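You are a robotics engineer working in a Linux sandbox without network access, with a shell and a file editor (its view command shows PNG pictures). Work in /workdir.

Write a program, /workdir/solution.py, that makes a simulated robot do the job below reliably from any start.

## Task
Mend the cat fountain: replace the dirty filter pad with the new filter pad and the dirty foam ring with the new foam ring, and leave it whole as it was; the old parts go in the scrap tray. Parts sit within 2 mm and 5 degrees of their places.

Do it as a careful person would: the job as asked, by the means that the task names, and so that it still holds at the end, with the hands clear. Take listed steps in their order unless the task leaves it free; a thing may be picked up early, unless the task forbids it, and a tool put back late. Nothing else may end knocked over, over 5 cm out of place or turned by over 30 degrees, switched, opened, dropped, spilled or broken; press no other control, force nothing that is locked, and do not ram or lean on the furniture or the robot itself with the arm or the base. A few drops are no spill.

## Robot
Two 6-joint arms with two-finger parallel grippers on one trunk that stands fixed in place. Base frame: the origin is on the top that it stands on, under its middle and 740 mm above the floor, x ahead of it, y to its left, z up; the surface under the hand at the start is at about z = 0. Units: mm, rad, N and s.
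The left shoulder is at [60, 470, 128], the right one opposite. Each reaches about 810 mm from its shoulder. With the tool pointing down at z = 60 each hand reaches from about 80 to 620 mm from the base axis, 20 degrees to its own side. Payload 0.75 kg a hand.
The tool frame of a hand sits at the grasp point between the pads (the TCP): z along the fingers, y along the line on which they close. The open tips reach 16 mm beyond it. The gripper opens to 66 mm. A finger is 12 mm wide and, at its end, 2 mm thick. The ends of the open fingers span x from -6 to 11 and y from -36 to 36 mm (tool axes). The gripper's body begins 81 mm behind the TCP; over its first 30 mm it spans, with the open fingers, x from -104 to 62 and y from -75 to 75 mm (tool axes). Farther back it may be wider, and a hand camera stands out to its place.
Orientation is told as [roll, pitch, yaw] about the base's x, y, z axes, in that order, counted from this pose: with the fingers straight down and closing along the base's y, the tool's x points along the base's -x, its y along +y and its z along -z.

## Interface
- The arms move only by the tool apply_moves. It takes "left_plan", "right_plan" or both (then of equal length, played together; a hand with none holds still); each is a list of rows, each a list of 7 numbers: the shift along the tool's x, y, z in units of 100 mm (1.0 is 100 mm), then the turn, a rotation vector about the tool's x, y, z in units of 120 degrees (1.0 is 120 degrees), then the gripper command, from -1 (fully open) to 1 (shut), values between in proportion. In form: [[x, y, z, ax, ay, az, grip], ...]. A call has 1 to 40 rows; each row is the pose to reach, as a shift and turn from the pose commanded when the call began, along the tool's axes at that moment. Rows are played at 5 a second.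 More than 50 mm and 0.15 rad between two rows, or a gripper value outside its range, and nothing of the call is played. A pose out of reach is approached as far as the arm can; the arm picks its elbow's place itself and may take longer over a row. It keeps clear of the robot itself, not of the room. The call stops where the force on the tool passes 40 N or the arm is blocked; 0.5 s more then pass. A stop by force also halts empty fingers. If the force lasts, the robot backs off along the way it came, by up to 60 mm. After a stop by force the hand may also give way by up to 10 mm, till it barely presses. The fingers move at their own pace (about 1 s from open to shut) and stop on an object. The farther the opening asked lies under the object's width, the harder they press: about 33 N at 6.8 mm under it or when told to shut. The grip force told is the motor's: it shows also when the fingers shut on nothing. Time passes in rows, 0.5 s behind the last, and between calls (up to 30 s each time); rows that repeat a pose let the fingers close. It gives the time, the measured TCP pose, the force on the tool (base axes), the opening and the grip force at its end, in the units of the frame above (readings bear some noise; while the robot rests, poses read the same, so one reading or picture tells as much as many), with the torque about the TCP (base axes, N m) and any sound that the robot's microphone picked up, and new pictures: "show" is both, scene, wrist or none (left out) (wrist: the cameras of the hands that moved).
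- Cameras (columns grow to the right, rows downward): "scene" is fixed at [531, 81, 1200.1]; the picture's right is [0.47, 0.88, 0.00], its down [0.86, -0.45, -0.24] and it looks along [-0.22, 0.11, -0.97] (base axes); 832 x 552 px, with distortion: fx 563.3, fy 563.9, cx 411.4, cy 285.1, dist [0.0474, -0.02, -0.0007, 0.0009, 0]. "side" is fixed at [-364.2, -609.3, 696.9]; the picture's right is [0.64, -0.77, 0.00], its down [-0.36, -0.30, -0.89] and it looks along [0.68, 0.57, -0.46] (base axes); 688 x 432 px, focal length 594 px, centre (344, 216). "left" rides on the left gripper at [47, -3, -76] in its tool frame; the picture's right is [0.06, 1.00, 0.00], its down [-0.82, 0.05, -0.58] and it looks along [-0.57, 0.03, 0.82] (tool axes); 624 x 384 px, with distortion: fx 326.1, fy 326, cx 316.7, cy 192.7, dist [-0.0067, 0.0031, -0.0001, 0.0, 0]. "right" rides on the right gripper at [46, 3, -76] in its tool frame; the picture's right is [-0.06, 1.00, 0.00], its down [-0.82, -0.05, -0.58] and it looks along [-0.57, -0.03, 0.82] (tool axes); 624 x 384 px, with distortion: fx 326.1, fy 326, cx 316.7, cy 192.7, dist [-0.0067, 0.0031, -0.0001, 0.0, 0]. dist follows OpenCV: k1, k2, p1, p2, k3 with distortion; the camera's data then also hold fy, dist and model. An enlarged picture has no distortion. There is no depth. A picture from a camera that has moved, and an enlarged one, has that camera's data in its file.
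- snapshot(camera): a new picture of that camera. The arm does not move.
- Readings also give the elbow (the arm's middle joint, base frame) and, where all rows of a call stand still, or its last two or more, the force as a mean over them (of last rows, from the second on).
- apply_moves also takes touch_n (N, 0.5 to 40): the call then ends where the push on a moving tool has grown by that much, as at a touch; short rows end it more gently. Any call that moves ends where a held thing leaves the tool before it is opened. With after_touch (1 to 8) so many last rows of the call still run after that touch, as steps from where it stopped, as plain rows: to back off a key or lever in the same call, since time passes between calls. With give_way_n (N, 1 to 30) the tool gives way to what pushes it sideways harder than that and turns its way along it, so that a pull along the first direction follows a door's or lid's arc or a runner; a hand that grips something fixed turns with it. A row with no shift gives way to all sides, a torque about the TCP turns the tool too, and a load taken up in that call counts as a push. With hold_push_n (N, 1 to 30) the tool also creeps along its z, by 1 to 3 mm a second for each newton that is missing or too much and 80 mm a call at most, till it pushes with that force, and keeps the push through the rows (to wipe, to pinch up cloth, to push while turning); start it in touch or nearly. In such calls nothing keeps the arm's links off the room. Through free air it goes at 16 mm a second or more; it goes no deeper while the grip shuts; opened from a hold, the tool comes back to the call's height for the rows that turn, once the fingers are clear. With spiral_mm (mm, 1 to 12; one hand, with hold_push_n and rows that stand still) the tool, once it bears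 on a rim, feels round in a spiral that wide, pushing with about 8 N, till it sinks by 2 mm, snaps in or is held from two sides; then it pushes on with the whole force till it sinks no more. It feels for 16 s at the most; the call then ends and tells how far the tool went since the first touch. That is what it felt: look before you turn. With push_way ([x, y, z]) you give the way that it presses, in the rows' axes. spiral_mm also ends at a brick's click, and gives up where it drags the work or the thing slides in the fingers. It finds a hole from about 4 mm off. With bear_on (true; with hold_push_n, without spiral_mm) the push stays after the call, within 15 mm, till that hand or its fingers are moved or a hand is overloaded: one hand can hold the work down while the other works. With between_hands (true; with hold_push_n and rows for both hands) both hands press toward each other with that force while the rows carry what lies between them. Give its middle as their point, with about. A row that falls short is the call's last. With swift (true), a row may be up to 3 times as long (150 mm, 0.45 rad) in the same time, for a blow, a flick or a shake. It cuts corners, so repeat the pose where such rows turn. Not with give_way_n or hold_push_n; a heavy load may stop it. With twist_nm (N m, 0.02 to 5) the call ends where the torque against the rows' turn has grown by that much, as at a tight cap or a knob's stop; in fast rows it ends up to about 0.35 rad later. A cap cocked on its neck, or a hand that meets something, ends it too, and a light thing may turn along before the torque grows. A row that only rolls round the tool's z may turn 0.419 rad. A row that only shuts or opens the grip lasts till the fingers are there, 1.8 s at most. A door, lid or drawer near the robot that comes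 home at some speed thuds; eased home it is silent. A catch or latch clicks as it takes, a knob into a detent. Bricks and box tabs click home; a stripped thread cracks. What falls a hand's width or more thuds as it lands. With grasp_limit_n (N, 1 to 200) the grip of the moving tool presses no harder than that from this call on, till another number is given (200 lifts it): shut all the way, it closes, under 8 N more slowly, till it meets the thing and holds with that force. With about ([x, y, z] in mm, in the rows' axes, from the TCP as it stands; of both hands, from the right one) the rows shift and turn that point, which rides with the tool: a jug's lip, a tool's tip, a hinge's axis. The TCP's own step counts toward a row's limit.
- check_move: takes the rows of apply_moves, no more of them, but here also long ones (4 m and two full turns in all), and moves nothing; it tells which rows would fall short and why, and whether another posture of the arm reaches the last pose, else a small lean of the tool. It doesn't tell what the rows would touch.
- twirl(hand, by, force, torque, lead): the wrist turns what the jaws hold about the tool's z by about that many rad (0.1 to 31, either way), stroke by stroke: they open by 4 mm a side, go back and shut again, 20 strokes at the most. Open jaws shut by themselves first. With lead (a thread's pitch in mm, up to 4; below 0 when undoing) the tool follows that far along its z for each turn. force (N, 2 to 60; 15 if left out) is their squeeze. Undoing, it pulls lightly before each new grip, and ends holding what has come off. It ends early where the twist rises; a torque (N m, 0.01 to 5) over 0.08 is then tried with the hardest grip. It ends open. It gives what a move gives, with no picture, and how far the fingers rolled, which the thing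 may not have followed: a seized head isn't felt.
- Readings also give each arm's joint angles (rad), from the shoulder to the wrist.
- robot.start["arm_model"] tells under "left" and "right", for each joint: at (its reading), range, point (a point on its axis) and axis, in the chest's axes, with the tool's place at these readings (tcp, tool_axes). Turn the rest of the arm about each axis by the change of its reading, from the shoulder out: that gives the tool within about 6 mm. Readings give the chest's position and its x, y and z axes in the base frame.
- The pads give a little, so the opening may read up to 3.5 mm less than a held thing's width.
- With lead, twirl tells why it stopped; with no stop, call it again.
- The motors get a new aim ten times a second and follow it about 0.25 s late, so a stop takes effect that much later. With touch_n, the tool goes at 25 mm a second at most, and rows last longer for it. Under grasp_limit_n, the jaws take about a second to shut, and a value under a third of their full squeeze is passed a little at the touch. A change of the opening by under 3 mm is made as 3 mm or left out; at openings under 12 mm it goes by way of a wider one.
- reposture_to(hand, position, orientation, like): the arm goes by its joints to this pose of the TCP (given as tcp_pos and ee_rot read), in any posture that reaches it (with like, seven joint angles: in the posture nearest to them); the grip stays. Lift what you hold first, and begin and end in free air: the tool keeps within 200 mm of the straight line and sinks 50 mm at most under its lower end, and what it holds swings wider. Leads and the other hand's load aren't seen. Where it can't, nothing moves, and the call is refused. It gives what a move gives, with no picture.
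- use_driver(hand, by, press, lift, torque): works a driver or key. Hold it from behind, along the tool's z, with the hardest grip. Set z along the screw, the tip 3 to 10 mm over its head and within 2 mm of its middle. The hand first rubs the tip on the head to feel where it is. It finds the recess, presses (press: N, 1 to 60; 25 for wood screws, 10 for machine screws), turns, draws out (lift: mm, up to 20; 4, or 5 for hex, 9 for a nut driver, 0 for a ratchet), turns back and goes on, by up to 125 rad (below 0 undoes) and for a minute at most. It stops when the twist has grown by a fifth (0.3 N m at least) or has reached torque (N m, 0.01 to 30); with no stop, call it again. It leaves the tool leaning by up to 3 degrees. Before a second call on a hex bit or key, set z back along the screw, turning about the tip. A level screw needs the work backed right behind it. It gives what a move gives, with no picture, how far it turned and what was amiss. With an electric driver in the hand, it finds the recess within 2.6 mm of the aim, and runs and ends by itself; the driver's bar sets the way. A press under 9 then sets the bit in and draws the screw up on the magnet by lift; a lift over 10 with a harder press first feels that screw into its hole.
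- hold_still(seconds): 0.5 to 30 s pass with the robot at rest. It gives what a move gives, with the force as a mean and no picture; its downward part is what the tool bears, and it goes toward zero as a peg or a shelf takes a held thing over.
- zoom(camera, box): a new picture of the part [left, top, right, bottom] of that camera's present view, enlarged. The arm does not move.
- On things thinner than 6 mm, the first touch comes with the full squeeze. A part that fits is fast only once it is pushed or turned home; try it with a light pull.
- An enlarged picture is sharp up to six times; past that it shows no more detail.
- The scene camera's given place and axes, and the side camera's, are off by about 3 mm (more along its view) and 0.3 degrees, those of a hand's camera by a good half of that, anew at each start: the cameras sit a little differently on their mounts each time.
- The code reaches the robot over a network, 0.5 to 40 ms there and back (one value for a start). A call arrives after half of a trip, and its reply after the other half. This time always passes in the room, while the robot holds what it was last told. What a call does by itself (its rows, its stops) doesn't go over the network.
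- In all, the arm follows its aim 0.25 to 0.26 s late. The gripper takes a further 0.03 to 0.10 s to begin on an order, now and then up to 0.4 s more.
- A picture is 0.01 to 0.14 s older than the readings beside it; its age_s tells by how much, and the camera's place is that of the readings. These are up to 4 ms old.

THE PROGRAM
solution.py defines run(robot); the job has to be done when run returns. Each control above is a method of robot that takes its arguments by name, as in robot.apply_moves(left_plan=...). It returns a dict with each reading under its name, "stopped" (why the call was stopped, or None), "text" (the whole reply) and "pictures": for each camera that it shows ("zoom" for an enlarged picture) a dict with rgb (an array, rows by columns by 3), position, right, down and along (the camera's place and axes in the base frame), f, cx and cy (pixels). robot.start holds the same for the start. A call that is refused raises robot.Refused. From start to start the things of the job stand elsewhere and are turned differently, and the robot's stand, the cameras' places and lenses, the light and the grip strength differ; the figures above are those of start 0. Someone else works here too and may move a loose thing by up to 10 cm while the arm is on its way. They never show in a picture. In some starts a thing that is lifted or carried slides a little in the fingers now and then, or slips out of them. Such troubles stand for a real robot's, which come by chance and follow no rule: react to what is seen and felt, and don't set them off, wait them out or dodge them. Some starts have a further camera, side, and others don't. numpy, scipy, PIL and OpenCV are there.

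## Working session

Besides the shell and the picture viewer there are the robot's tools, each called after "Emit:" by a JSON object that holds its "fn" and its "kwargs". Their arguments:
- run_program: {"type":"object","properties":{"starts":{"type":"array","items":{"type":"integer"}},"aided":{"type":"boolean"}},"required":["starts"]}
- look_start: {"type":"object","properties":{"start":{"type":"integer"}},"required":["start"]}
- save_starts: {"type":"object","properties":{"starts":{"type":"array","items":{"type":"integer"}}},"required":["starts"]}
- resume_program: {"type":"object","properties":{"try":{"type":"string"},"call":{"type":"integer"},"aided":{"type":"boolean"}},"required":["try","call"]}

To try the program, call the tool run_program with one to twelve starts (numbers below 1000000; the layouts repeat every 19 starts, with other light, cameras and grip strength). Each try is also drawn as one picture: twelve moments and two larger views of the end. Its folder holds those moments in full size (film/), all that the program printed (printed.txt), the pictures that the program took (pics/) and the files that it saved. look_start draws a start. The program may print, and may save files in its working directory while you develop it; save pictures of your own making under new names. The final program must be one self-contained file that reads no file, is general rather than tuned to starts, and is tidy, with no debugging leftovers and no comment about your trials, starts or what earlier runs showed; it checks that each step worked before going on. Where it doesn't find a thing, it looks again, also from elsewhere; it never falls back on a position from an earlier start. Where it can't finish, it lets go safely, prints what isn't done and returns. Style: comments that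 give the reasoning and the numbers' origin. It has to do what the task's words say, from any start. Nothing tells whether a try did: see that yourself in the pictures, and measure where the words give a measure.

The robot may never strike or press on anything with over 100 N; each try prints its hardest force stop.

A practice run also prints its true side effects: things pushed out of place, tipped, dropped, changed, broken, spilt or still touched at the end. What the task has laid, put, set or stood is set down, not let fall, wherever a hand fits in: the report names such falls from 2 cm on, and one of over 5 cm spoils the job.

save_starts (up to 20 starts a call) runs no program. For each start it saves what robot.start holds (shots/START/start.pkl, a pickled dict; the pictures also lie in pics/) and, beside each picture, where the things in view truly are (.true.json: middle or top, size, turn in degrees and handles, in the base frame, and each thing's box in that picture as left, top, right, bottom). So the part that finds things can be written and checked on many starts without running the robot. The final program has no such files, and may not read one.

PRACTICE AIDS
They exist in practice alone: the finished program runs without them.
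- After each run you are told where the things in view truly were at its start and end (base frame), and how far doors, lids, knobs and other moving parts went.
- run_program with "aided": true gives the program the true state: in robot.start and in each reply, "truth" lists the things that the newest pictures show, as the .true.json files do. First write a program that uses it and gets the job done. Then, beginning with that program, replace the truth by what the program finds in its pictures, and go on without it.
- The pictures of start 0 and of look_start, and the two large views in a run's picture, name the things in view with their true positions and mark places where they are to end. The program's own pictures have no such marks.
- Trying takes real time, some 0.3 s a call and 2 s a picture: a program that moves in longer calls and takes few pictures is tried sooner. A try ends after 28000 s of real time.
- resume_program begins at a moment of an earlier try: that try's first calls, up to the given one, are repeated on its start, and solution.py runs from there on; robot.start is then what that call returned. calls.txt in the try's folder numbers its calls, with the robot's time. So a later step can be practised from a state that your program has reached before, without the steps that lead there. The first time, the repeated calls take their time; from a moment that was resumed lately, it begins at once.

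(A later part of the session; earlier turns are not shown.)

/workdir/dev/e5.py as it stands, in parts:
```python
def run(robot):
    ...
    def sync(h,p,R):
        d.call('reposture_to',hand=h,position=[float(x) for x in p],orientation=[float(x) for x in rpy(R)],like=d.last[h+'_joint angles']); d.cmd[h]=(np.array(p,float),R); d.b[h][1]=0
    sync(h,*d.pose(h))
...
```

View /tmp/a.png

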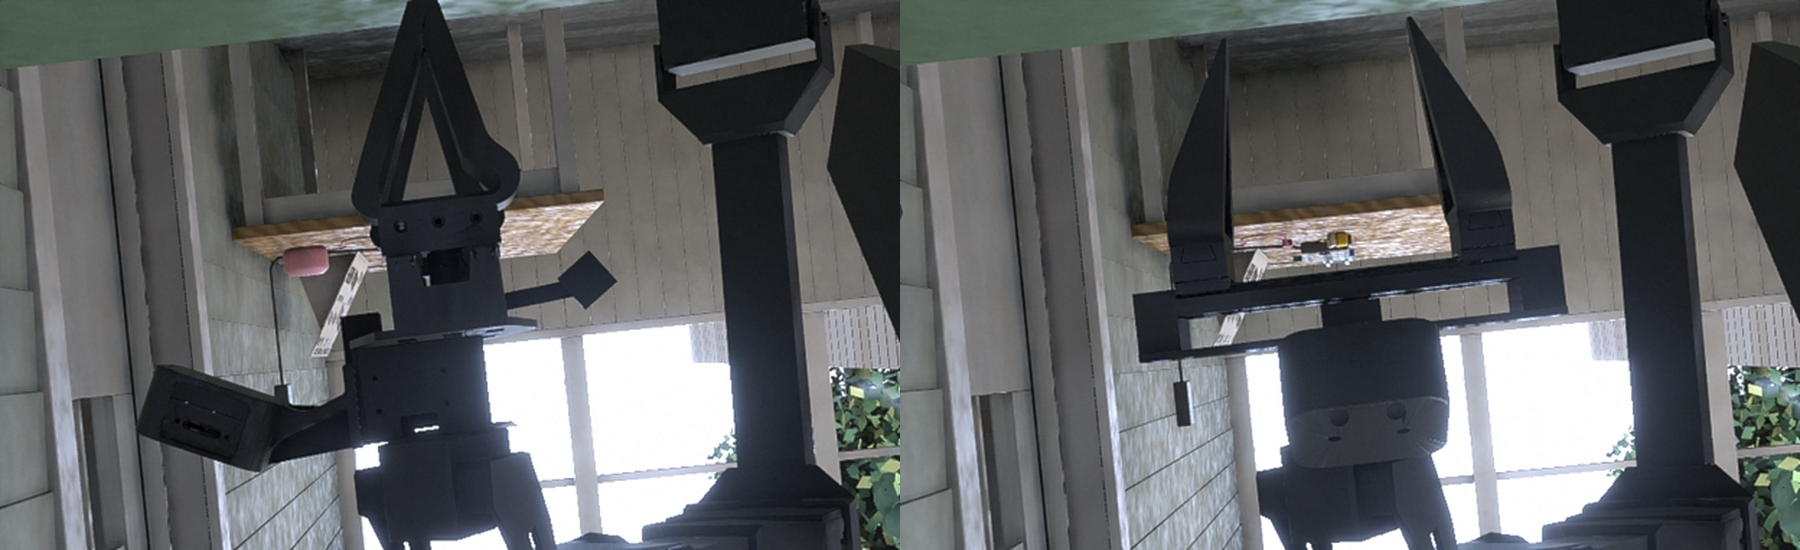

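```bash
mkdir -p /workdir/src; cd /workdir; cat > src/10_geometry.py <<'E'
import math

import cv2
import numpy as np
from scipy.spatial.transform import Rotation

UP = np.array([0.0, 0.0, 1.0])
TOOL_DOWN = np.diag([-1.0, 1.0, -1.0])      # tool axes at roll = pitch = yaw = 0


# ---------------------------------------------------------------- geometry

def turn(vector):
    return cv2.Rodrigues(np.asarray(vector, float))[0]


def turn_vector(matrix):
    return Rotation.from_matrix(matrix).as_rotvec()


def turn_x(angle):
    return turn([angle, 0, 0])


def turn_y(angle):
    return turn([0, angle, 0])


def turn_z(angle):
    return turn([0, 0, angle])


def norm(vector):
    return float(np.linalg.norm(vector))


def wrap(angle, period=2 * math.pi):
    return (angle + period / 2) % period - period / 2


def turn_between(a, b):
    """The smallest turn that takes the unit vector a to b."""
    axis = np.cross(a, b)
    size = norm(axis)
    if size < 1e-9:
        return np.eye(3) if a @ b > 0 else turn_x(math.pi)
    return turn(axis / size * math.atan2(size, a @ b))


class Pose:
    """A place p and axes R (columns). A part's frame sits in the middle of its foot, z up its axis."""

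    def __init__(self, p, R=None):
        self.p = np.array(p, float)
        self.R = np.eye(3) if R is None else np.array(R, float)

    def __mul__(self, other):
        return Pose(self.p + self.R @ other.p, self.R @ other.R)

    def inverse(self):
        return Pose(-self.R.T @ self.p, self.R.T)

    def carry(self, points):
        return np.asarray(points) @ self.R.T + self.p

    def moved(self, shift):
        return Pose(self.p + shift, self.R)

    def raised(self, height):
        return Pose(self.p + height * UP, self.R)

    def at(self, height):
        """The point of the z axis at this height."""
        return self.p + height * self.R[:, 2]

    @property
    def tilt(self):
        return math.acos(np.clip(self.R[2, 2], -1, 1))

    @property
    def yaw(self):
        level = turn_between(self.R[:, 2], UP) @ self.R
        return math.atan2(level[1, 0], level[0, 0])


def standing(xy, z=0.0, yaw=0.0):
    return Pose([xy[0], xy[1], z], turn_z(yaw))
E
cat > src/30_vision.py <<'E'


# ---------------------------------------------------------------- pictures

class View:
    """A picture with its camera. The camera's frame: x to the right, y down, z along the view."""

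    def __init__(self, picture):
        self.rgb = np.ascontiguousarray(picture["rgb"], dtype=np.uint8)
        self.height, self.width = self.rgb.shape[:2]
        axes = np.column_stack([picture["right"], picture["down"], picture["along"]])
        self.camera = Pose(picture["position"], Rotation.from_matrix(axes).as_matrix())
        self.focal = np.array([picture["f"], picture.get("fy") or picture["f"]], float)
        self.centre = np.array([picture["cx"], picture["cy"]], float) + PIXEL_ORIGIN
        dist = picture.get("dist")
        self.dist = np.zeros(5) if dist is None else np.array(dist, float)
        self.hidden = np.zeros((self.height, self.width), np.uint8)     # where the fingers are
        # The square root evens out the contrast between dim and bright pictures and patches.
        tone = np.sqrt(self.rgb.astype(np.float32) + 8)
        self.tone = cv2.GaussianBlur(tone * (100 / tone.mean()), (0, 0), 0.8)
        self._edge_maps = None

    def project(self, points):
        local = (np.asarray(points, float) - self.camera.p) @ self.camera.R
        depth = np.maximum(local[..., 2], 1.0)
        x, y = np.clip(local[..., 0] / depth, -1.5, 1.5), np.clip(local[..., 1] / depth, -1.5, 1.5)
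        k1, k2, p1, p2, k3 = self.dist
        rr = x * x + y * y
        gain = 1 + rr * (k1 + rr * (k2 + rr * k3))
        bent = np.stack([x * gain + 2 * p1 * x * y + p2 * (rr + 2 * x * x),
                         y * gain + p1 * (rr + 2 * y * y) + 2 * p2 * x * y], -1)
        return self.centre + self.focal * bent

    def rays(self, pixels):
        pixels = np.asarray(pixels, float)
        bent = ((pixels - self.centre) / self.focal).reshape(-1, 1, 2)
        flat = cv2.undistortPoints(bent, np.eye(3), self.dist).reshape(pixels.shape)
        return np.concatenate([flat, np.ones_like(flat[..., :1])], -1) @ self.camera.R.T

    def on_level(self, pixels, z):
        """Where the rays through these pixels meet the level z."""
        rays = self.rays(pixels)
        return self.camera.p + rays * ((z - self.camera.p[2]) / rays[..., 2:])

    def scale(self, point):
        """Pixels per mm at this point."""
        return self.focal[0] / max(norm(point - self.camera.p), 1.0)

    def shows(self, pixels, margin=2):
        u, v = pixels[..., 0], pixels[..., 1]
        inside = (u > margin) & (u < self.width - 1 - margin) & (v > margin) & (v < self.height - 1 - margin)
        column = np.clip(u, 0, self.width - 1).astype(int)
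        row = np.clip(v, 0, self.height - 1).astype(int)
        return inside & (self.hidden[row, column] == 0)

    def sample(self, image, pixels):
        grid = np.asarray(pixels, np.float32).reshape(-1, pixels.shape[-2], 2)
        values = cv2.remap(image, grid, None, cv2.INTER_LINEAR, borderMode=cv2.BORDER_REPLICATE)
        return values.reshape(pixels.shape[:-1] + image.shape[2:])

    def edge_maps(self):
        """For 8 directions: near 1 beside an edge that runs across it, near 0 on a plain surface."""
        if self._edge_maps is None:
            dx = cv2.Sobel(self.tone, cv2.CV_32F, 1, 0, scale=1 / 8)
            dy = cv2.Sobel(self.tone, cv2.CV_32F, 0, 1, scale=1 / 8)
            xx, xy, yy = (dx * dx).sum(2), (dx * dy).sum(2), (dy * dy).sum(2)
            power = xx + yy
            knee = max(6 * float(np.median(power)), 2.0)
            maps = []
            for angle in np.arange(8) * math.pi / 4:
                aligned = ((xx - yy) * math.cos(angle) + 2 * xy * math.sin(angle)) / (power + 1e-6)
                strength = np.maximum(aligned, 0) ** 2 * power / (power + knee)
                strength[self.hidden > 0] = 0
                maps.append(cv2.GaussianBlur(strength.astype(np.float32), (0, 0), 1.2))
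            self._edge_maps = np.stack(maps)
        return self._edge_maps


class Shape:
    """A turned body. outline: its section as (radius, height) corners. circles: the edges that show well.
    walls: (radius, from, to) of cylinders whose flanks show. marks: further edges as (points, tangents)."""

    def __init__(self, outline, circles, walls=(), marks=None):
        self.outline = [tuple(corner) for corner in outline]
        self.faces = list(zip(self.outline, self.outline[1:] + self.outline[:1]))
        self.circles, self.walls, self.marks = list(circles), list(walls), marks
        self.radius = max(r for r, _ in outline)
        self.height = max(z for _, z in outline)

    def edges(self, eye):
        """Points and tangents of the edges as seen from eye (both in the shape's frame)."""
        points, tangents = [], []
        for radius, z in self.circles:
            count = int(np.clip(3 * radius, 36, 150))
            angles = (np.arange(count) + 0.5) * 2 * math.pi / count
            cos, sin = np.cos(angles), np.sin(angles)
            points.append(np.column_stack([radius * cos, radius * sin, np.full(count, z)]))
            tangents.append(np.column_stack([-sin, cos, np.zeros(count)]))
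        for radius, low, high in self.walls:
            if math.hypot(eye[0], eye[1]) < 1.5 * radius:
                continue
            half = math.acos(radius / math.hypot(eye[0], eye[1]))
            z = np.arange(low + 1.5, high - 1, 2.0)
            for angle in math.atan2(eye[1], eye[0]) + np.array([half, -half]):
                points.append(np.column_stack([np.full(len(z), (radius + 0.02) * math.cos(angle)),
                                               np.full(len(z), (radius + 0.02) * math.sin(angle)), z]))
                tangents.append(np.tile(UP, (len(z), 1)))
        if self.marks is not None:
            points.append(self.marks[0])
            tangents.append(self.marks[1])
        return np.concatenate(points), np.concatenate(tangents)

    def hides(self, points, eye):
        """Which points have this body between them and the eye (all in the shape's frame)."""
        way = eye - points
        way = way / np.linalg.norm(way, axis=1, keepdims=True)
        hidden = np.zeros(len(points), bool)
        pp, pw, ww = [(a[:, :2] * b[:, :2]).sum(1) for a, b in ((points, points), (points, way), (way, way))]
        with np.errstate(all="ignore"):
            for (r0, z0), (r1, z1) in self.faces:
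                if z0 == z1:
                    t = (z0 - points[:, 2]) / way[:, 2]
                    radius = np.sqrt(pp + 2 * t * pw + t * t * ww)
                    hidden |= (t > 0.8) & (radius > min(r0, r1)) & (radius < max(r0, r1))
                elif r0 or r1:
                    slope = (r1 - r0) / (z1 - z0)
                    radius, growth = r0 + slope * (points[:, 2] - z0), slope * way[:, 2]
                    a, b, c = ww - growth ** 2, pw - radius * growth, pp - radius ** 2
                    root = np.sqrt(b * b - a * c)
                    for t in ((-b - root) / a, (-b + root) / a):
                        z = points[:, 2] + t * way[:, 2]
                        hidden |= (t > 0.8) & (z > min(z0, z1)) & (z < max(z0, z1))
        return hidden


class Sighting:
    """A fitted pose. share: the part of the edges in view that was found. weight: the inverse covariance of
    (shift, turn) about the pose, in base axes."""

    def __init__(self, pose, share, count, weight):
        self.pose, self.share, self.count, self.weight = pose, share, count, weight


def visible_edges(view, bodies, pose, others=()):
    """bodies: (shape, pose within the group) of a rigid group at pose; others: (shape, pose) that may hide it."""
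    points, tangents = [], []
    for shape, place in bodies:
        p, t = shape.edges((pose * place).inverse().carry(view.camera.p))
        points.append(place.carry(p))
        tangents.append(t @ place.R.T)
    points, tangents = np.concatenate(points), np.concatenate(tangents)
    keep = view.shows(view.project(pose.carry(points)))
    points, tangents = points[keep], tangents[keep]
    keep = np.ones(len(points), bool)
    for shape, place in [(shape, pose * place) for shape, place in bodies] + list(others):
        back = place.inverse()
        keep &= ~shape.hides(back.carry(pose.carry(points)), back.carry(view.camera.p))
    return points[keep], tangents[keep]


def pixels_and_normals(view, pose, points, tangents):
    pixels = view.project(pose.carry(points))
    along = view.project(pose.carry(points + 0.1 * tangents)) - pixels
    along /= np.linalg.norm(along, axis=-1, keepdims=True) + 1e-9
    return pixels, np.stack([along[..., 1], -along[..., 0]], -1)


def edge_score(view, pixels, normals):
    """How well the picture's edges lie along each set of pixels (the last but one axis), 0 to 1."""
    kind = np.round(np.arctan2(normals[..., 1], normals[..., 0]) / (math.pi / 8)).astype(int) % 8
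    column = np.clip(np.round(pixels[..., 0]), 0, view.width - 1).astype(int)
    row = np.clip(np.round(pixels[..., 1]), 0, view.height - 1).astype(int)
    return (view.edge_maps()[kind, row, column] * view.shows(pixels)).mean(-1)


def edge_candidates(view, pixels, normals, reach):
    """Along each normal: the offsets of the picture's edges and their strengths (0 where there is none)."""
    steps = np.arange(-reach - 1, reach + 1.01, 0.5)
    line = pixels[:, None] + steps[None, :, None] * normals[:, None]
    profile = view.sample(view.tone, line)
    slope = np.linalg.norm(profile[:, 2:] - profile[:, :-2], axis=2)
    before, middle, after = slope[:, :-2], slope[:, 1:-1], slope[:, 2:]
    offsets = steps[2:-2] + 0.25 * np.clip((before - after) / (before - 2 * middle + after - 1e-6), -1, 1)
    peak = (middle > before) & (middle >= after) & (middle > EDGE_FLOOR) & view.shows(line[:, 2:-2], 1)
    return offsets, np.where(peak, middle, 0)


def fit(view, bodies, guess, spread, others=(), blur=4.0):
    """Pulls the group's edges onto the picture's. spread: the guess's standard deviations (x, y, z in mm, turns
    about x, y, z in rad); blur: how many pixels off the guess may be."""
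    pose = guess
    prior = np.diag(1 / np.asarray(spread, float) ** 2)
    weight, good = np.zeros((6, 6)), np.zeros(1, bool)
    widths = [blur]
    while widths[-1] > 0.8:
        widths.append(max(widths[-1] * 0.6, 0.8))
    for width in widths + [0.8]:
        points, tangents = visible_edges(view, bodies, pose, others)
        if len(points) < 20:
            return Sighting(guess, 0.0, 0, np.zeros((6, 6)))
        start, normals = pixels_and_normals(view, pose, points, tangents)
        offsets, strengths = edge_candidates(view, start, normals, math.ceil(2.5 * width) + 1)
        rows = np.arange(len(points))
        for _ in range(4):
            world = pose.carry(points)
            pixels = view.project(world)
            gaps = offsets - ((pixels - start) * normals).sum(1)[:, None]
            best = (np.sqrt(strengths) * np.exp(-0.5 * (gaps / width) ** 2)).argmax(1)
            gap, strength = gaps[rows, best], strengths[rows, best]
            trust = strength / (strength + 2 * EDGE_FLOOR) / (1 + (gap / width) ** 2) ** 2
            slide = np.column_stack([((view.project(world + 0.01 * axis) - pixels) * normals).sum(1) / 0.01
                                     for axis in np.eye(3)])
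            jacobian = np.hstack([slide, np.cross(world - pose.p, slide)])
            # Errors of neighbouring edge points go together, so each counts as if it were 2 pixels wide.
            weight = (jacobian.T * trust) @ jacobian / 4
            away = np.r_[pose.p - guess.p, turn_vector(pose.R @ guess.R.T)]
            step = np.linalg.solve(weight + prior, (jacobian.T * trust) @ gap / 4 - prior @ away)
            pose = Pose(pose.p + step[:3], turn(step[3:]) @ pose.R)
        good = (strength > 0) & (np.abs(gap) < 0.8)
    return Sighting(pose, float(good.mean()), int(good.sum()), weight)


def search(view, bodies, guess, spread, reach, others=(), depths=(0.0,), tries=4):
    """Slides the group across the picture by up to reach mm, at several depths, and fits the best few places."""
    middle = guess.at(np.mean([place.p[2] + shape.height / 2 for shape, place in bodies]))
    toward = (middle - view.camera.p) / norm(middle - view.camera.p)
    pixel = view.project(middle)
    span = reach * view.scale(middle)
    line = np.linspace(-span, span, 2 * int(min(span / 1.5, 40)) + 1)
    shifts = np.stack(np.meshgrid(line, line), -1)
    found = []
    for depth in depths:
        pose = guess.moved(depth * toward)
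        points, tangents = visible_edges(view, bodies, pose, others)
        if len(points) < 20:
            continue
        thin = max(1, len(points) // 200)
        pixels, normals = pixels_and_normals(view, pose, points[::thin], tangents[::thin])
        scores = edge_score(view, pixels + shifts[:, :, None], normals).astype(np.float32)
        peaks = scores >= cv2.dilate(scores, np.ones((5, 5), np.uint8))
        for score, shift in sorted(zip(scores[peaks], shifts[peaks].tolist()), reverse=True)[:tries]:
            ray = view.rays(pixel + shift)
            found.append((score, pose.moved((ray / norm(ray) - toward) * norm(middle + depth * toward - view.camera.p))))
    found.sort(key=lambda item: -item[0])
    fits = [fit(view, bodies, pose, spread, others) for _, pose in found[:tries]]
    return max(fits + [Sighting(guess, 0.0, 0, np.zeros((6, 6)))], key=lambda seen: seen.count * seen.share)
E
cat > src/20_const.py <<'E'

PIXEL_ORIGIN = -0.5
EDGE_FLOOR = 1.2
E
cat > dev/core.py <<'E'
import pickle,glob,json,sys
from PIL import Image
for f in sorted(glob.glob('/workdir/src/*.py')): exec(compile(open(f).read(),f,'exec'))
np.set_printoptions(precision=2,suppress=True,linewidth=170)
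def load(f): return pickle.load(open(f,'rb'))
def overlay(view,bodies,pose,others=(),k=1,img=None,crop=False):
    v=cv2.resize(view.rgb,None,fx=k,fy=k,interpolation=cv2.INTER_CUBIC) if img is None else img
    p,t=visible_edges(view,bodies,pose,others)
    if len(p)==0: return v
    px,n=pixels_and_normals(view,pose,p,t); o,s=edge_candidates(view,px,n,3)
    good=((s>0)&(abs(o)<0.8)).any(1)
    for q,g in zip(px,good): cv2.circle(v,tuple(int(round(x)) for x in (q+0.5)*k-0.5),0 if k<2 else 1,(0,255,0) if g else (255,0,0),-1)
    if crop:
        a=np.maximum(px.min(0)*k-20,0).astype(int); b=(px.max(0)*k+20).astype(int); v=v[a[1]:b[1],a[0]:b[0]]
    return v
def sheet(ims,out,cols=3,w=600,h=None):
    h=h or int(w*0.66); W=Image.new('RGB',(w*cols,h*((len(ims)+cols-1)//cols)))
    for k,i in enumerate(ims):
        i=Image.fromarray(i); s=min(w/i.width,h/i.height); W.paste(i.resize((max(1,int(i.width*s)),max(1,int(i.height*s))),Image.LANCZOS),(w*(k%cols),h*(k//cols)))
    W.save(out)
E
cat > /tmp/t.py <<'E'
exec(open('/workdir/dev/core.py').read())
# rectified profile views with a grid
def rect(view,pose,r=(-90,90),z=(0,160),k=5):
    eye=pose.inverse().carry(view.camera.p); s=np.array([-eye[1],eye[0],0]); s/=norm(s)
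    rr=np.arange(r[0],r[1],1/k); zz=np.arange(z[1],z[0],-1/k)
    P=rr[None,:,None]*s+zz[:,None,None]*UP
    im=view.sample(view.rgb,view.project(pose.carry(P))); im=np.clip(255*(im/255.)**0.7,0,255).astype(np.uint8).copy()
    for x in range(int(np.ceil(r[0]/10))*10,r[1],10): im[::4,int((x-r[0])*k)]=(255,255,0); cv2.putText(im,str(x),(int((x-r[0])*k),12),0,0.4,(255,0,0))
    for x in range(int(np.ceil(z[0]/10))*10+10,z[1],10): im[int((z[1]-x)*k),::4]=(255,255,0); cv2.putText(im,str(x),(0,int((z[1]-x)*k)),0,0.4,(255,0,0))
    return im
bowl=Shape([(0,0),(85,0),(85,80),(80,80),(80,64),(6,64),(6,134),(4,138),(0,138)],[(85,79),(80,80),(4,138)],[(6,100,134)])
ims=[]
for f in['007_start1/v2_s','007_start1/v3_s','007_start1/v4_s','008_start1/v5_s']:
    v=View(load(f'/workdir/runs/{f}.pkl'))
    s=search(v,[(bowl,Pose([0,0,0]))],standing([246,139]),[3,3,3,.003,.003,1e-4],12)
    print(s.pose.p,s.share); ims.append(rect(v,s.pose,z=(20,145)))
sheet(ims,'/tmp/a.png',2,900,625)
E
python3 /tmp/t.py
```

```text
[247.05 145.08   0.92] 0.6584507042253521
[246.77 144.7    1.3 ] 0.6901408450704225
[247.18 145.05   1.01] 0.6971830985915493
[246.92 145.07   1.19] 0.6302816901408451
```

View /tmp/a.png

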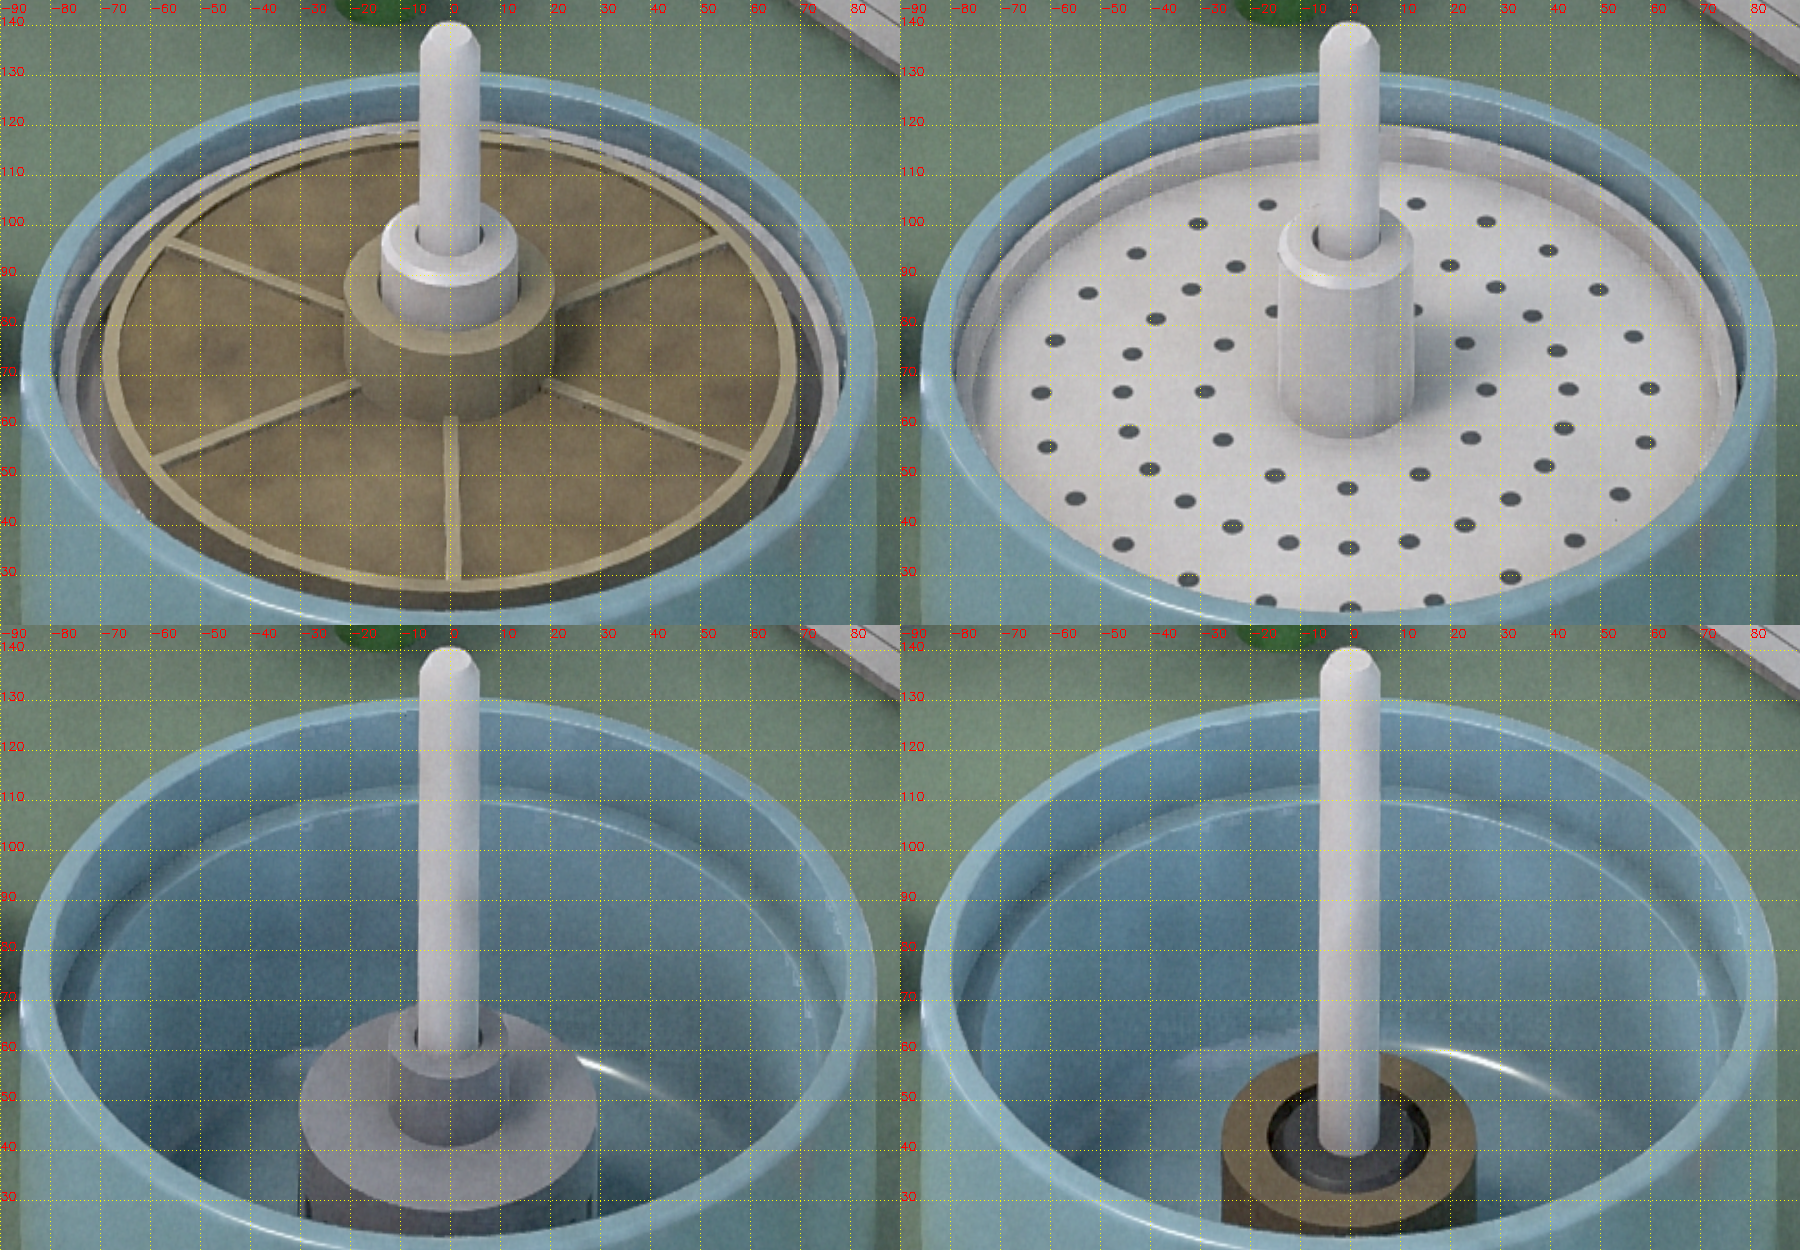

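```bash
cd /workdir; cat > src/20_const.py <<'E'

PIXEL_ORIGIN = -0.5
EDGE_FLOOR = 1.2
FINGER = [(-6, 0, 16), (6, 0, 16), (-6, 3, 16), (6, 3, 16), (-28, 0, -58), (-28, 24, -58), (21, 0, -36), (21, 21, -36),
          (31, 0, -48), (31, 24, -48), (31, 0, -62), (31, 24, -62)]
E
cat > dev/hand.py <<'E'
from scipy.spatial.transform import Rotation
def read_pose(r,h): return Pose(r[h+'_tcp_pos'],Rotation.from_euler('xyz',r[h+'_ee_rot']).as_matrix()@TOOL_DOWN)
def mask_fingers(v,tool,width,grow=3):
    for s in(1,-1):
        P=np.array(FINGER,float); P[:,1]=s*(P[:,1]+width/2)
        loc=(tool.carry(P)-v.camera.p)@v.camera.R
        px=v.centre+v.focal*loc[:,:2]/loc[:,2:]
        cv2.fillConvexPoly(v.hidden,cv2.convexHull(np.round(px).astype(np.int32)),1)
    if grow: v.hidden=cv2.dilate(v.hidden,cv2.getStructuringElement(cv2.MORPH_ELLIPSE,(2*grow+1,2*grow+1)))
def handview(f,h='left',grow=3):
    d=load(f); v=View(d); v.tool=read_pose(d['read'],h); v.read=d['read']; v.truth=d['truth']; mask_fingers(v,v.tool,d['read'][h+'_width'],grow); return v
E
cat > /tmp/t.py <<'E'
exec(open('/workdir/dev/core.py').read()); exec(open('/workdir/dev/hand.py').read())
ims=[]
for f in['007_start1/v2_l','007_start1/holder_up','007_start1/flower_up','009_start2/c00_stee','009_start8/c00_stee','009_start8/c15_filt']:
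    v=handview(f'/workdir/runs/{f}.pkl',grow=0)
    im=np.clip(255*(v.rgb/255.)**0.5,0,255).astype(np.uint8); cs,_=cv2.findContours(v.hidden,0,2); cv2.drawContours(im,cs,-1,(255,0,0),1); ims.append(im)
sheet(ims,'/tmp/a.png',3,624,384)
E
python3 /tmp/t.py
```

```text
(no output)
```

View /tmp/a.png

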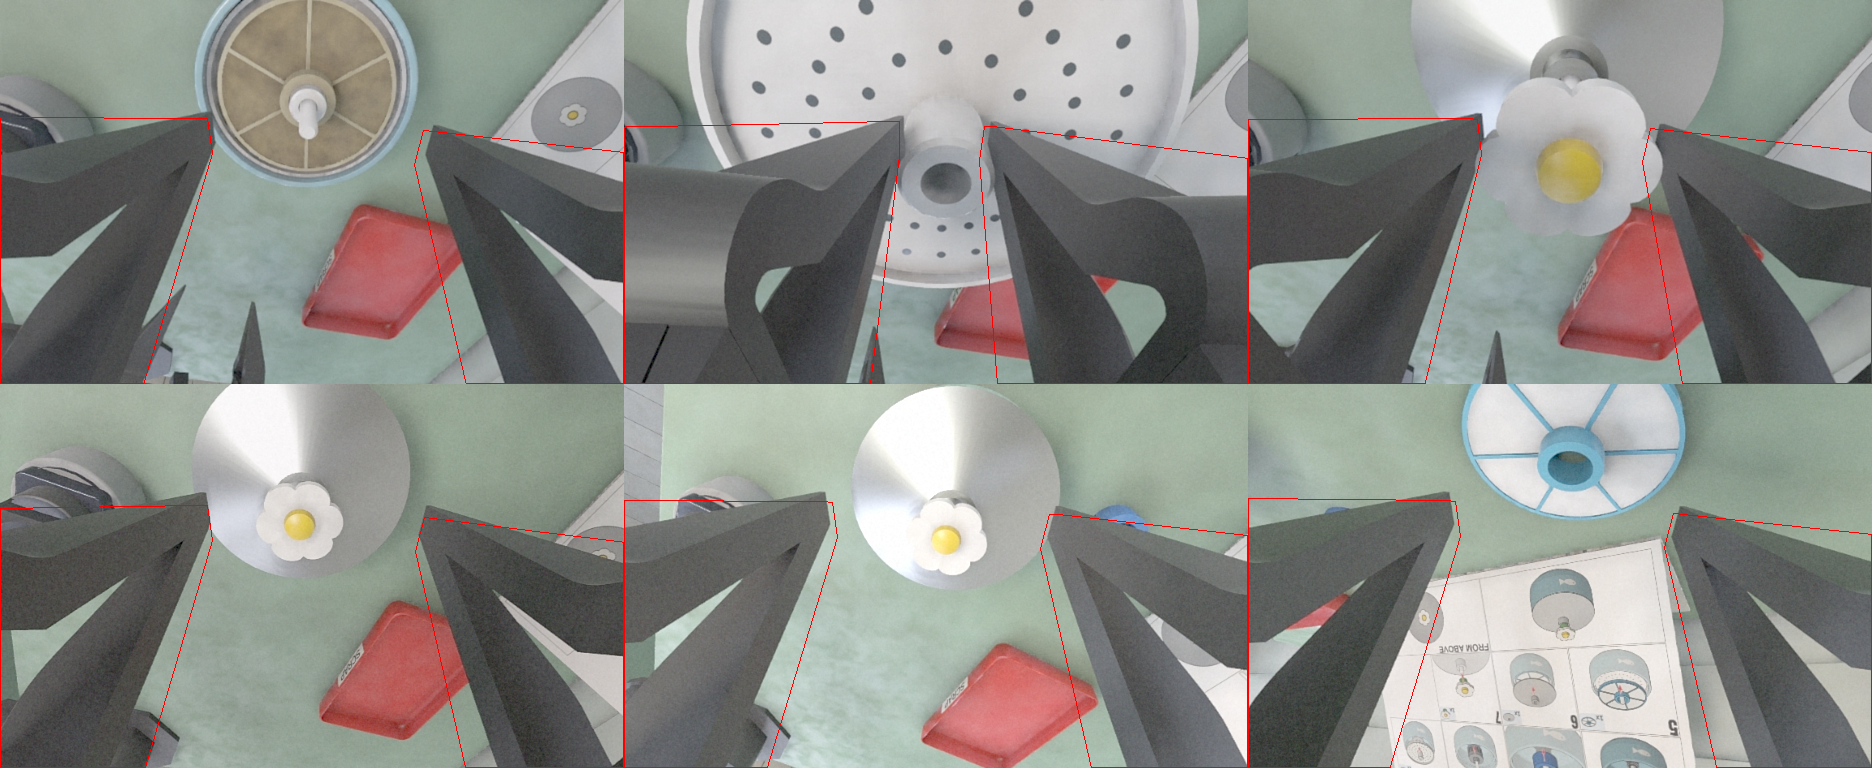

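```bash
cd /workdir; cat > dev/bundle.py <<'E'
def all_pts(view,bodies,pose):
    P=[];T=[]
    for shape,place in bodies:
        p,t=shape.edges((pose*place).inverse().carry(view.camera.p)); P.append(place.carry(p)); T.append(t@place.R.T)
    return np.concatenate(P),np.concatenate(T)
def bundle(obs,dims,sig,iters=5,blur=2.0,verbose=True):
    # obs: dicts view, make(dims)->bodies, pose, spread, others ; dims dict; sig dict of prior sigmas
    names=list(sig); d0=dict(dims); dims=dict(dims)
    for it in range(iters):
        H=np.diag([1/sig[n]**2 for n in names]); g=np.array([(d0[n]-dims[n])/sig[n]**2 for n in names]); sh=[]
        width=max(0.8,blur*0.7**it)
        for o in obs:
            v=o['view']; B=o['make'](dims); s=fit(v,B,o['pose'],o['spread'],o.get('others',()),blur=width); pose=s.pose; o['seen']=s; sh.append(s.share)
            if o.get('track',True): o['pose']=pose
            P,T=all_pts(v,B,pose); keep=v.shows(v.project(pose.carry(P)))
            for shape,place in [(a,pose*b) for a,b in B]+list(o.get('others',())):
                bk=place.inverse(); keep&=~shape.hides(bk.carry(pose.carry(P)),bk.carry(v.camera.p))
            if keep.sum()<20: continue
            px,N=pixels_and_normals(v,pose,P[keep],T[keep]); off,st=edge_candidates(v,px,N,math.ceil(2.5*width)+1)
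            k=(np.sqrt(st)*np.exp(-0.5*(off/width)**2)).argmax(1); i=np.arange(len(k)); gap,st=off[i,k],st[i,k]
            w=st/(st+2*EDGE_FLOOR)/(1+(gap/width)**2)**2/4
            W=pose.carry(P[keep]); sl=np.column_stack([((v.project(W+0.01*a)-px)*N).sum(1)/0.01 for a in np.eye(3)]); Jp=np.hstack([sl,np.cross(W-pose.p,sl)])
            Jd=np.zeros((len(W),len(names)))
            for j,n in enumerate(names):
                P2,_=all_pts(v,o['make']({**dims,n:dims[n]+1e-4}),pose)
                if len(P2)==len(P): Jd[:,j]=(((P2-P)[keep]@pose.R.T)*sl).sum(1)/1e-4
            pr=np.diag(1/np.array(o['spread'])**2)
            A=(Jp.T*w)@Jp+pr; C=(Jd.T*w)@Jp; Ai=np.linalg.inv(A)
            away=np.r_[pose.p-o['pose'].p,turn_vector(pose.R@o['pose'].R.T)]
            H+=(Jd.T*w)@Jd-C@Ai@C.T; g+=(Jd.T*w)@gap-C@Ai@((Jp.T*w)@gap-pr@away)
        st=np.linalg.solve(H,g); sd=np.sqrt(np.diag(np.linalg.inv(H)))
        for n,x in zip(names,st): dims[n]+=x
        if verbose: print(it,'share',round(np.mean(sh),3),'min',round(min(sh),2))
    print({n:(round(float(dims[n]),2),round(float(e),2)) for n,e in zip(names,sd)})
    return dims
def line_marks(a,b,n):
    a,b=np.array(a,float),np.array(b,float); t=(np.arange(n)+0.5)/n
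    return a+t[:,None]*(b-a),np.tile((b-a)/norm(b-a),(n,1))
def join(ms): return np.concatenate([m[0] for m in ms]),np.concatenate([m[1] for m in ms])
E
cat > /tmp/t.py <<'E'
for f in('core','hand','bundle'): exec(open(f'/workdir/dev/{f}.py').read())
def fingers(d,w):
    ms=[]
    for s in(1,-1):
        P=lambda x,y,z:(x,s*(y+w/2),z)
        ms+=[line_marks(P(d['ax0'],d['ay0'],d['tz']),P(d['ax1'],d['ay1'],-40),50),line_marks(P(d['ax0'],d['ay0'],d['tz']),P(d['bx'],d['ay0'],d['tz']),12),
             line_marks(P(d['bx'],d['cy0'],d['tz']),P(d['cx1'],d['cy1'],-28),50)]
    return [(Shape([(0,0)],[],marks=join(ms)),Pose([0,0,0]))]
dims=dict(ax0=-4,ay0=1,ax1=-20,ay1=2,bx=7,cy0=3,cx1=13,cy1=19,tz=16)
obs=[]
for s in range(19):
    st=load(f'/workdir/shots/{s}/start.pkl')
    for h in('left','right'):
        v=View(st['pictures'][h]); w=st[h+'_width']; obs.append(dict(view=v,make=lambda d,w=w:fingers(d,w),pose=read_pose(st,h),spread=[1.5]*3+[.003]*3,track=False))
for f in['007_start1/holder_up','007_start1/flower_up','007_start1/pad_up','007_start1/dome_up','008_start1/cage_g0','008_start1/cage_up']:
    d=load(f'/workdir/runs/{f}.pkl'); w=d['read']['left_width']; obs.append(dict(view=View(d),make=lambda d,w=w:fingers(d,w),pose=read_pose(d['read'],'left'),spread=[1.5]*3+[.003]*3,track=False))
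dims=bundle(obs,dims,{k:(3 if k!='tz' else 0.01) for k in dims},iters=9,blur=12)
for o in obs[::3]+obs[-6:]: print((o['pose'].inverse()*o['seen'].pose).p,round(o['seen'].share,2),end=' ')
sheet([overlay(o['view'],o['make'](dims),o['seen'].pose) for o in (obs[0],obs[3],obs[-6])],'/tmp/a.png',3,624,384)
E
python3 /tmp/t.py
```

```text
0 share 0.27 min 0.08
1 share 0.897 min 0.35
2 share 0.974 min 0.8
3 share 0.975 min 0.77
4 share 0.904 min 0.42
5 share 0.773 min 0.27
6 share 0.648 min 0.11
7 share 0.572 min 0.09
8 share 0.509 min 0.08
{'ax0': (-1.7, 0.27), 'ay0': (0.15, 0.08), 'ax1': (-20.78, 0.66), 'ay1': (5.21, 0.31), 'bx': (7.71, 0.52), 'cy0': (4.21, 1.76), 'cx1': (17.09, 0.52), 'cy1': (21.36, 1.76), 'tz': (16.0, 0.01)}
[-0.91 -0.46  1.01] 0.75 [-0.31 -0.17  0.21] 0.97 [ 0.15  0.15 -1.22] 0.85 [ 0.28 -0.16  0.16] 0.37 [-0.35  0.12  0.95] 0.4 [ 0.69 -0.7  -0.76] 1.0 [ 0.11  0.34 -0.41] 0.35 [0.41 0.65 0.35] 1.0 [ 0.18 -0.21  0.59] 0.57 [ 0.31  0.1  -0.94] 0.15 [0.02 0.38 0.86] 0.99 [ 0.13 -0.22  0.21] 0.33 [0.33 0.17 0.2 ] 0.36 [-0.09 -0.02  0.38] 0.37 [ 0.02 -0.06 -0.04] 0.41 [-0.19  0.18 -0.07] 0.35 [-0.09 -0.02  0.38] 0.37 [-0.11  0.12  0.38] 0.41 [-0.22 -0.03  0.28] 0.37 [ 0.02 -0.06 -0.04] 0.41 [ 0.08 -0.45  0.14] 0.5 
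```

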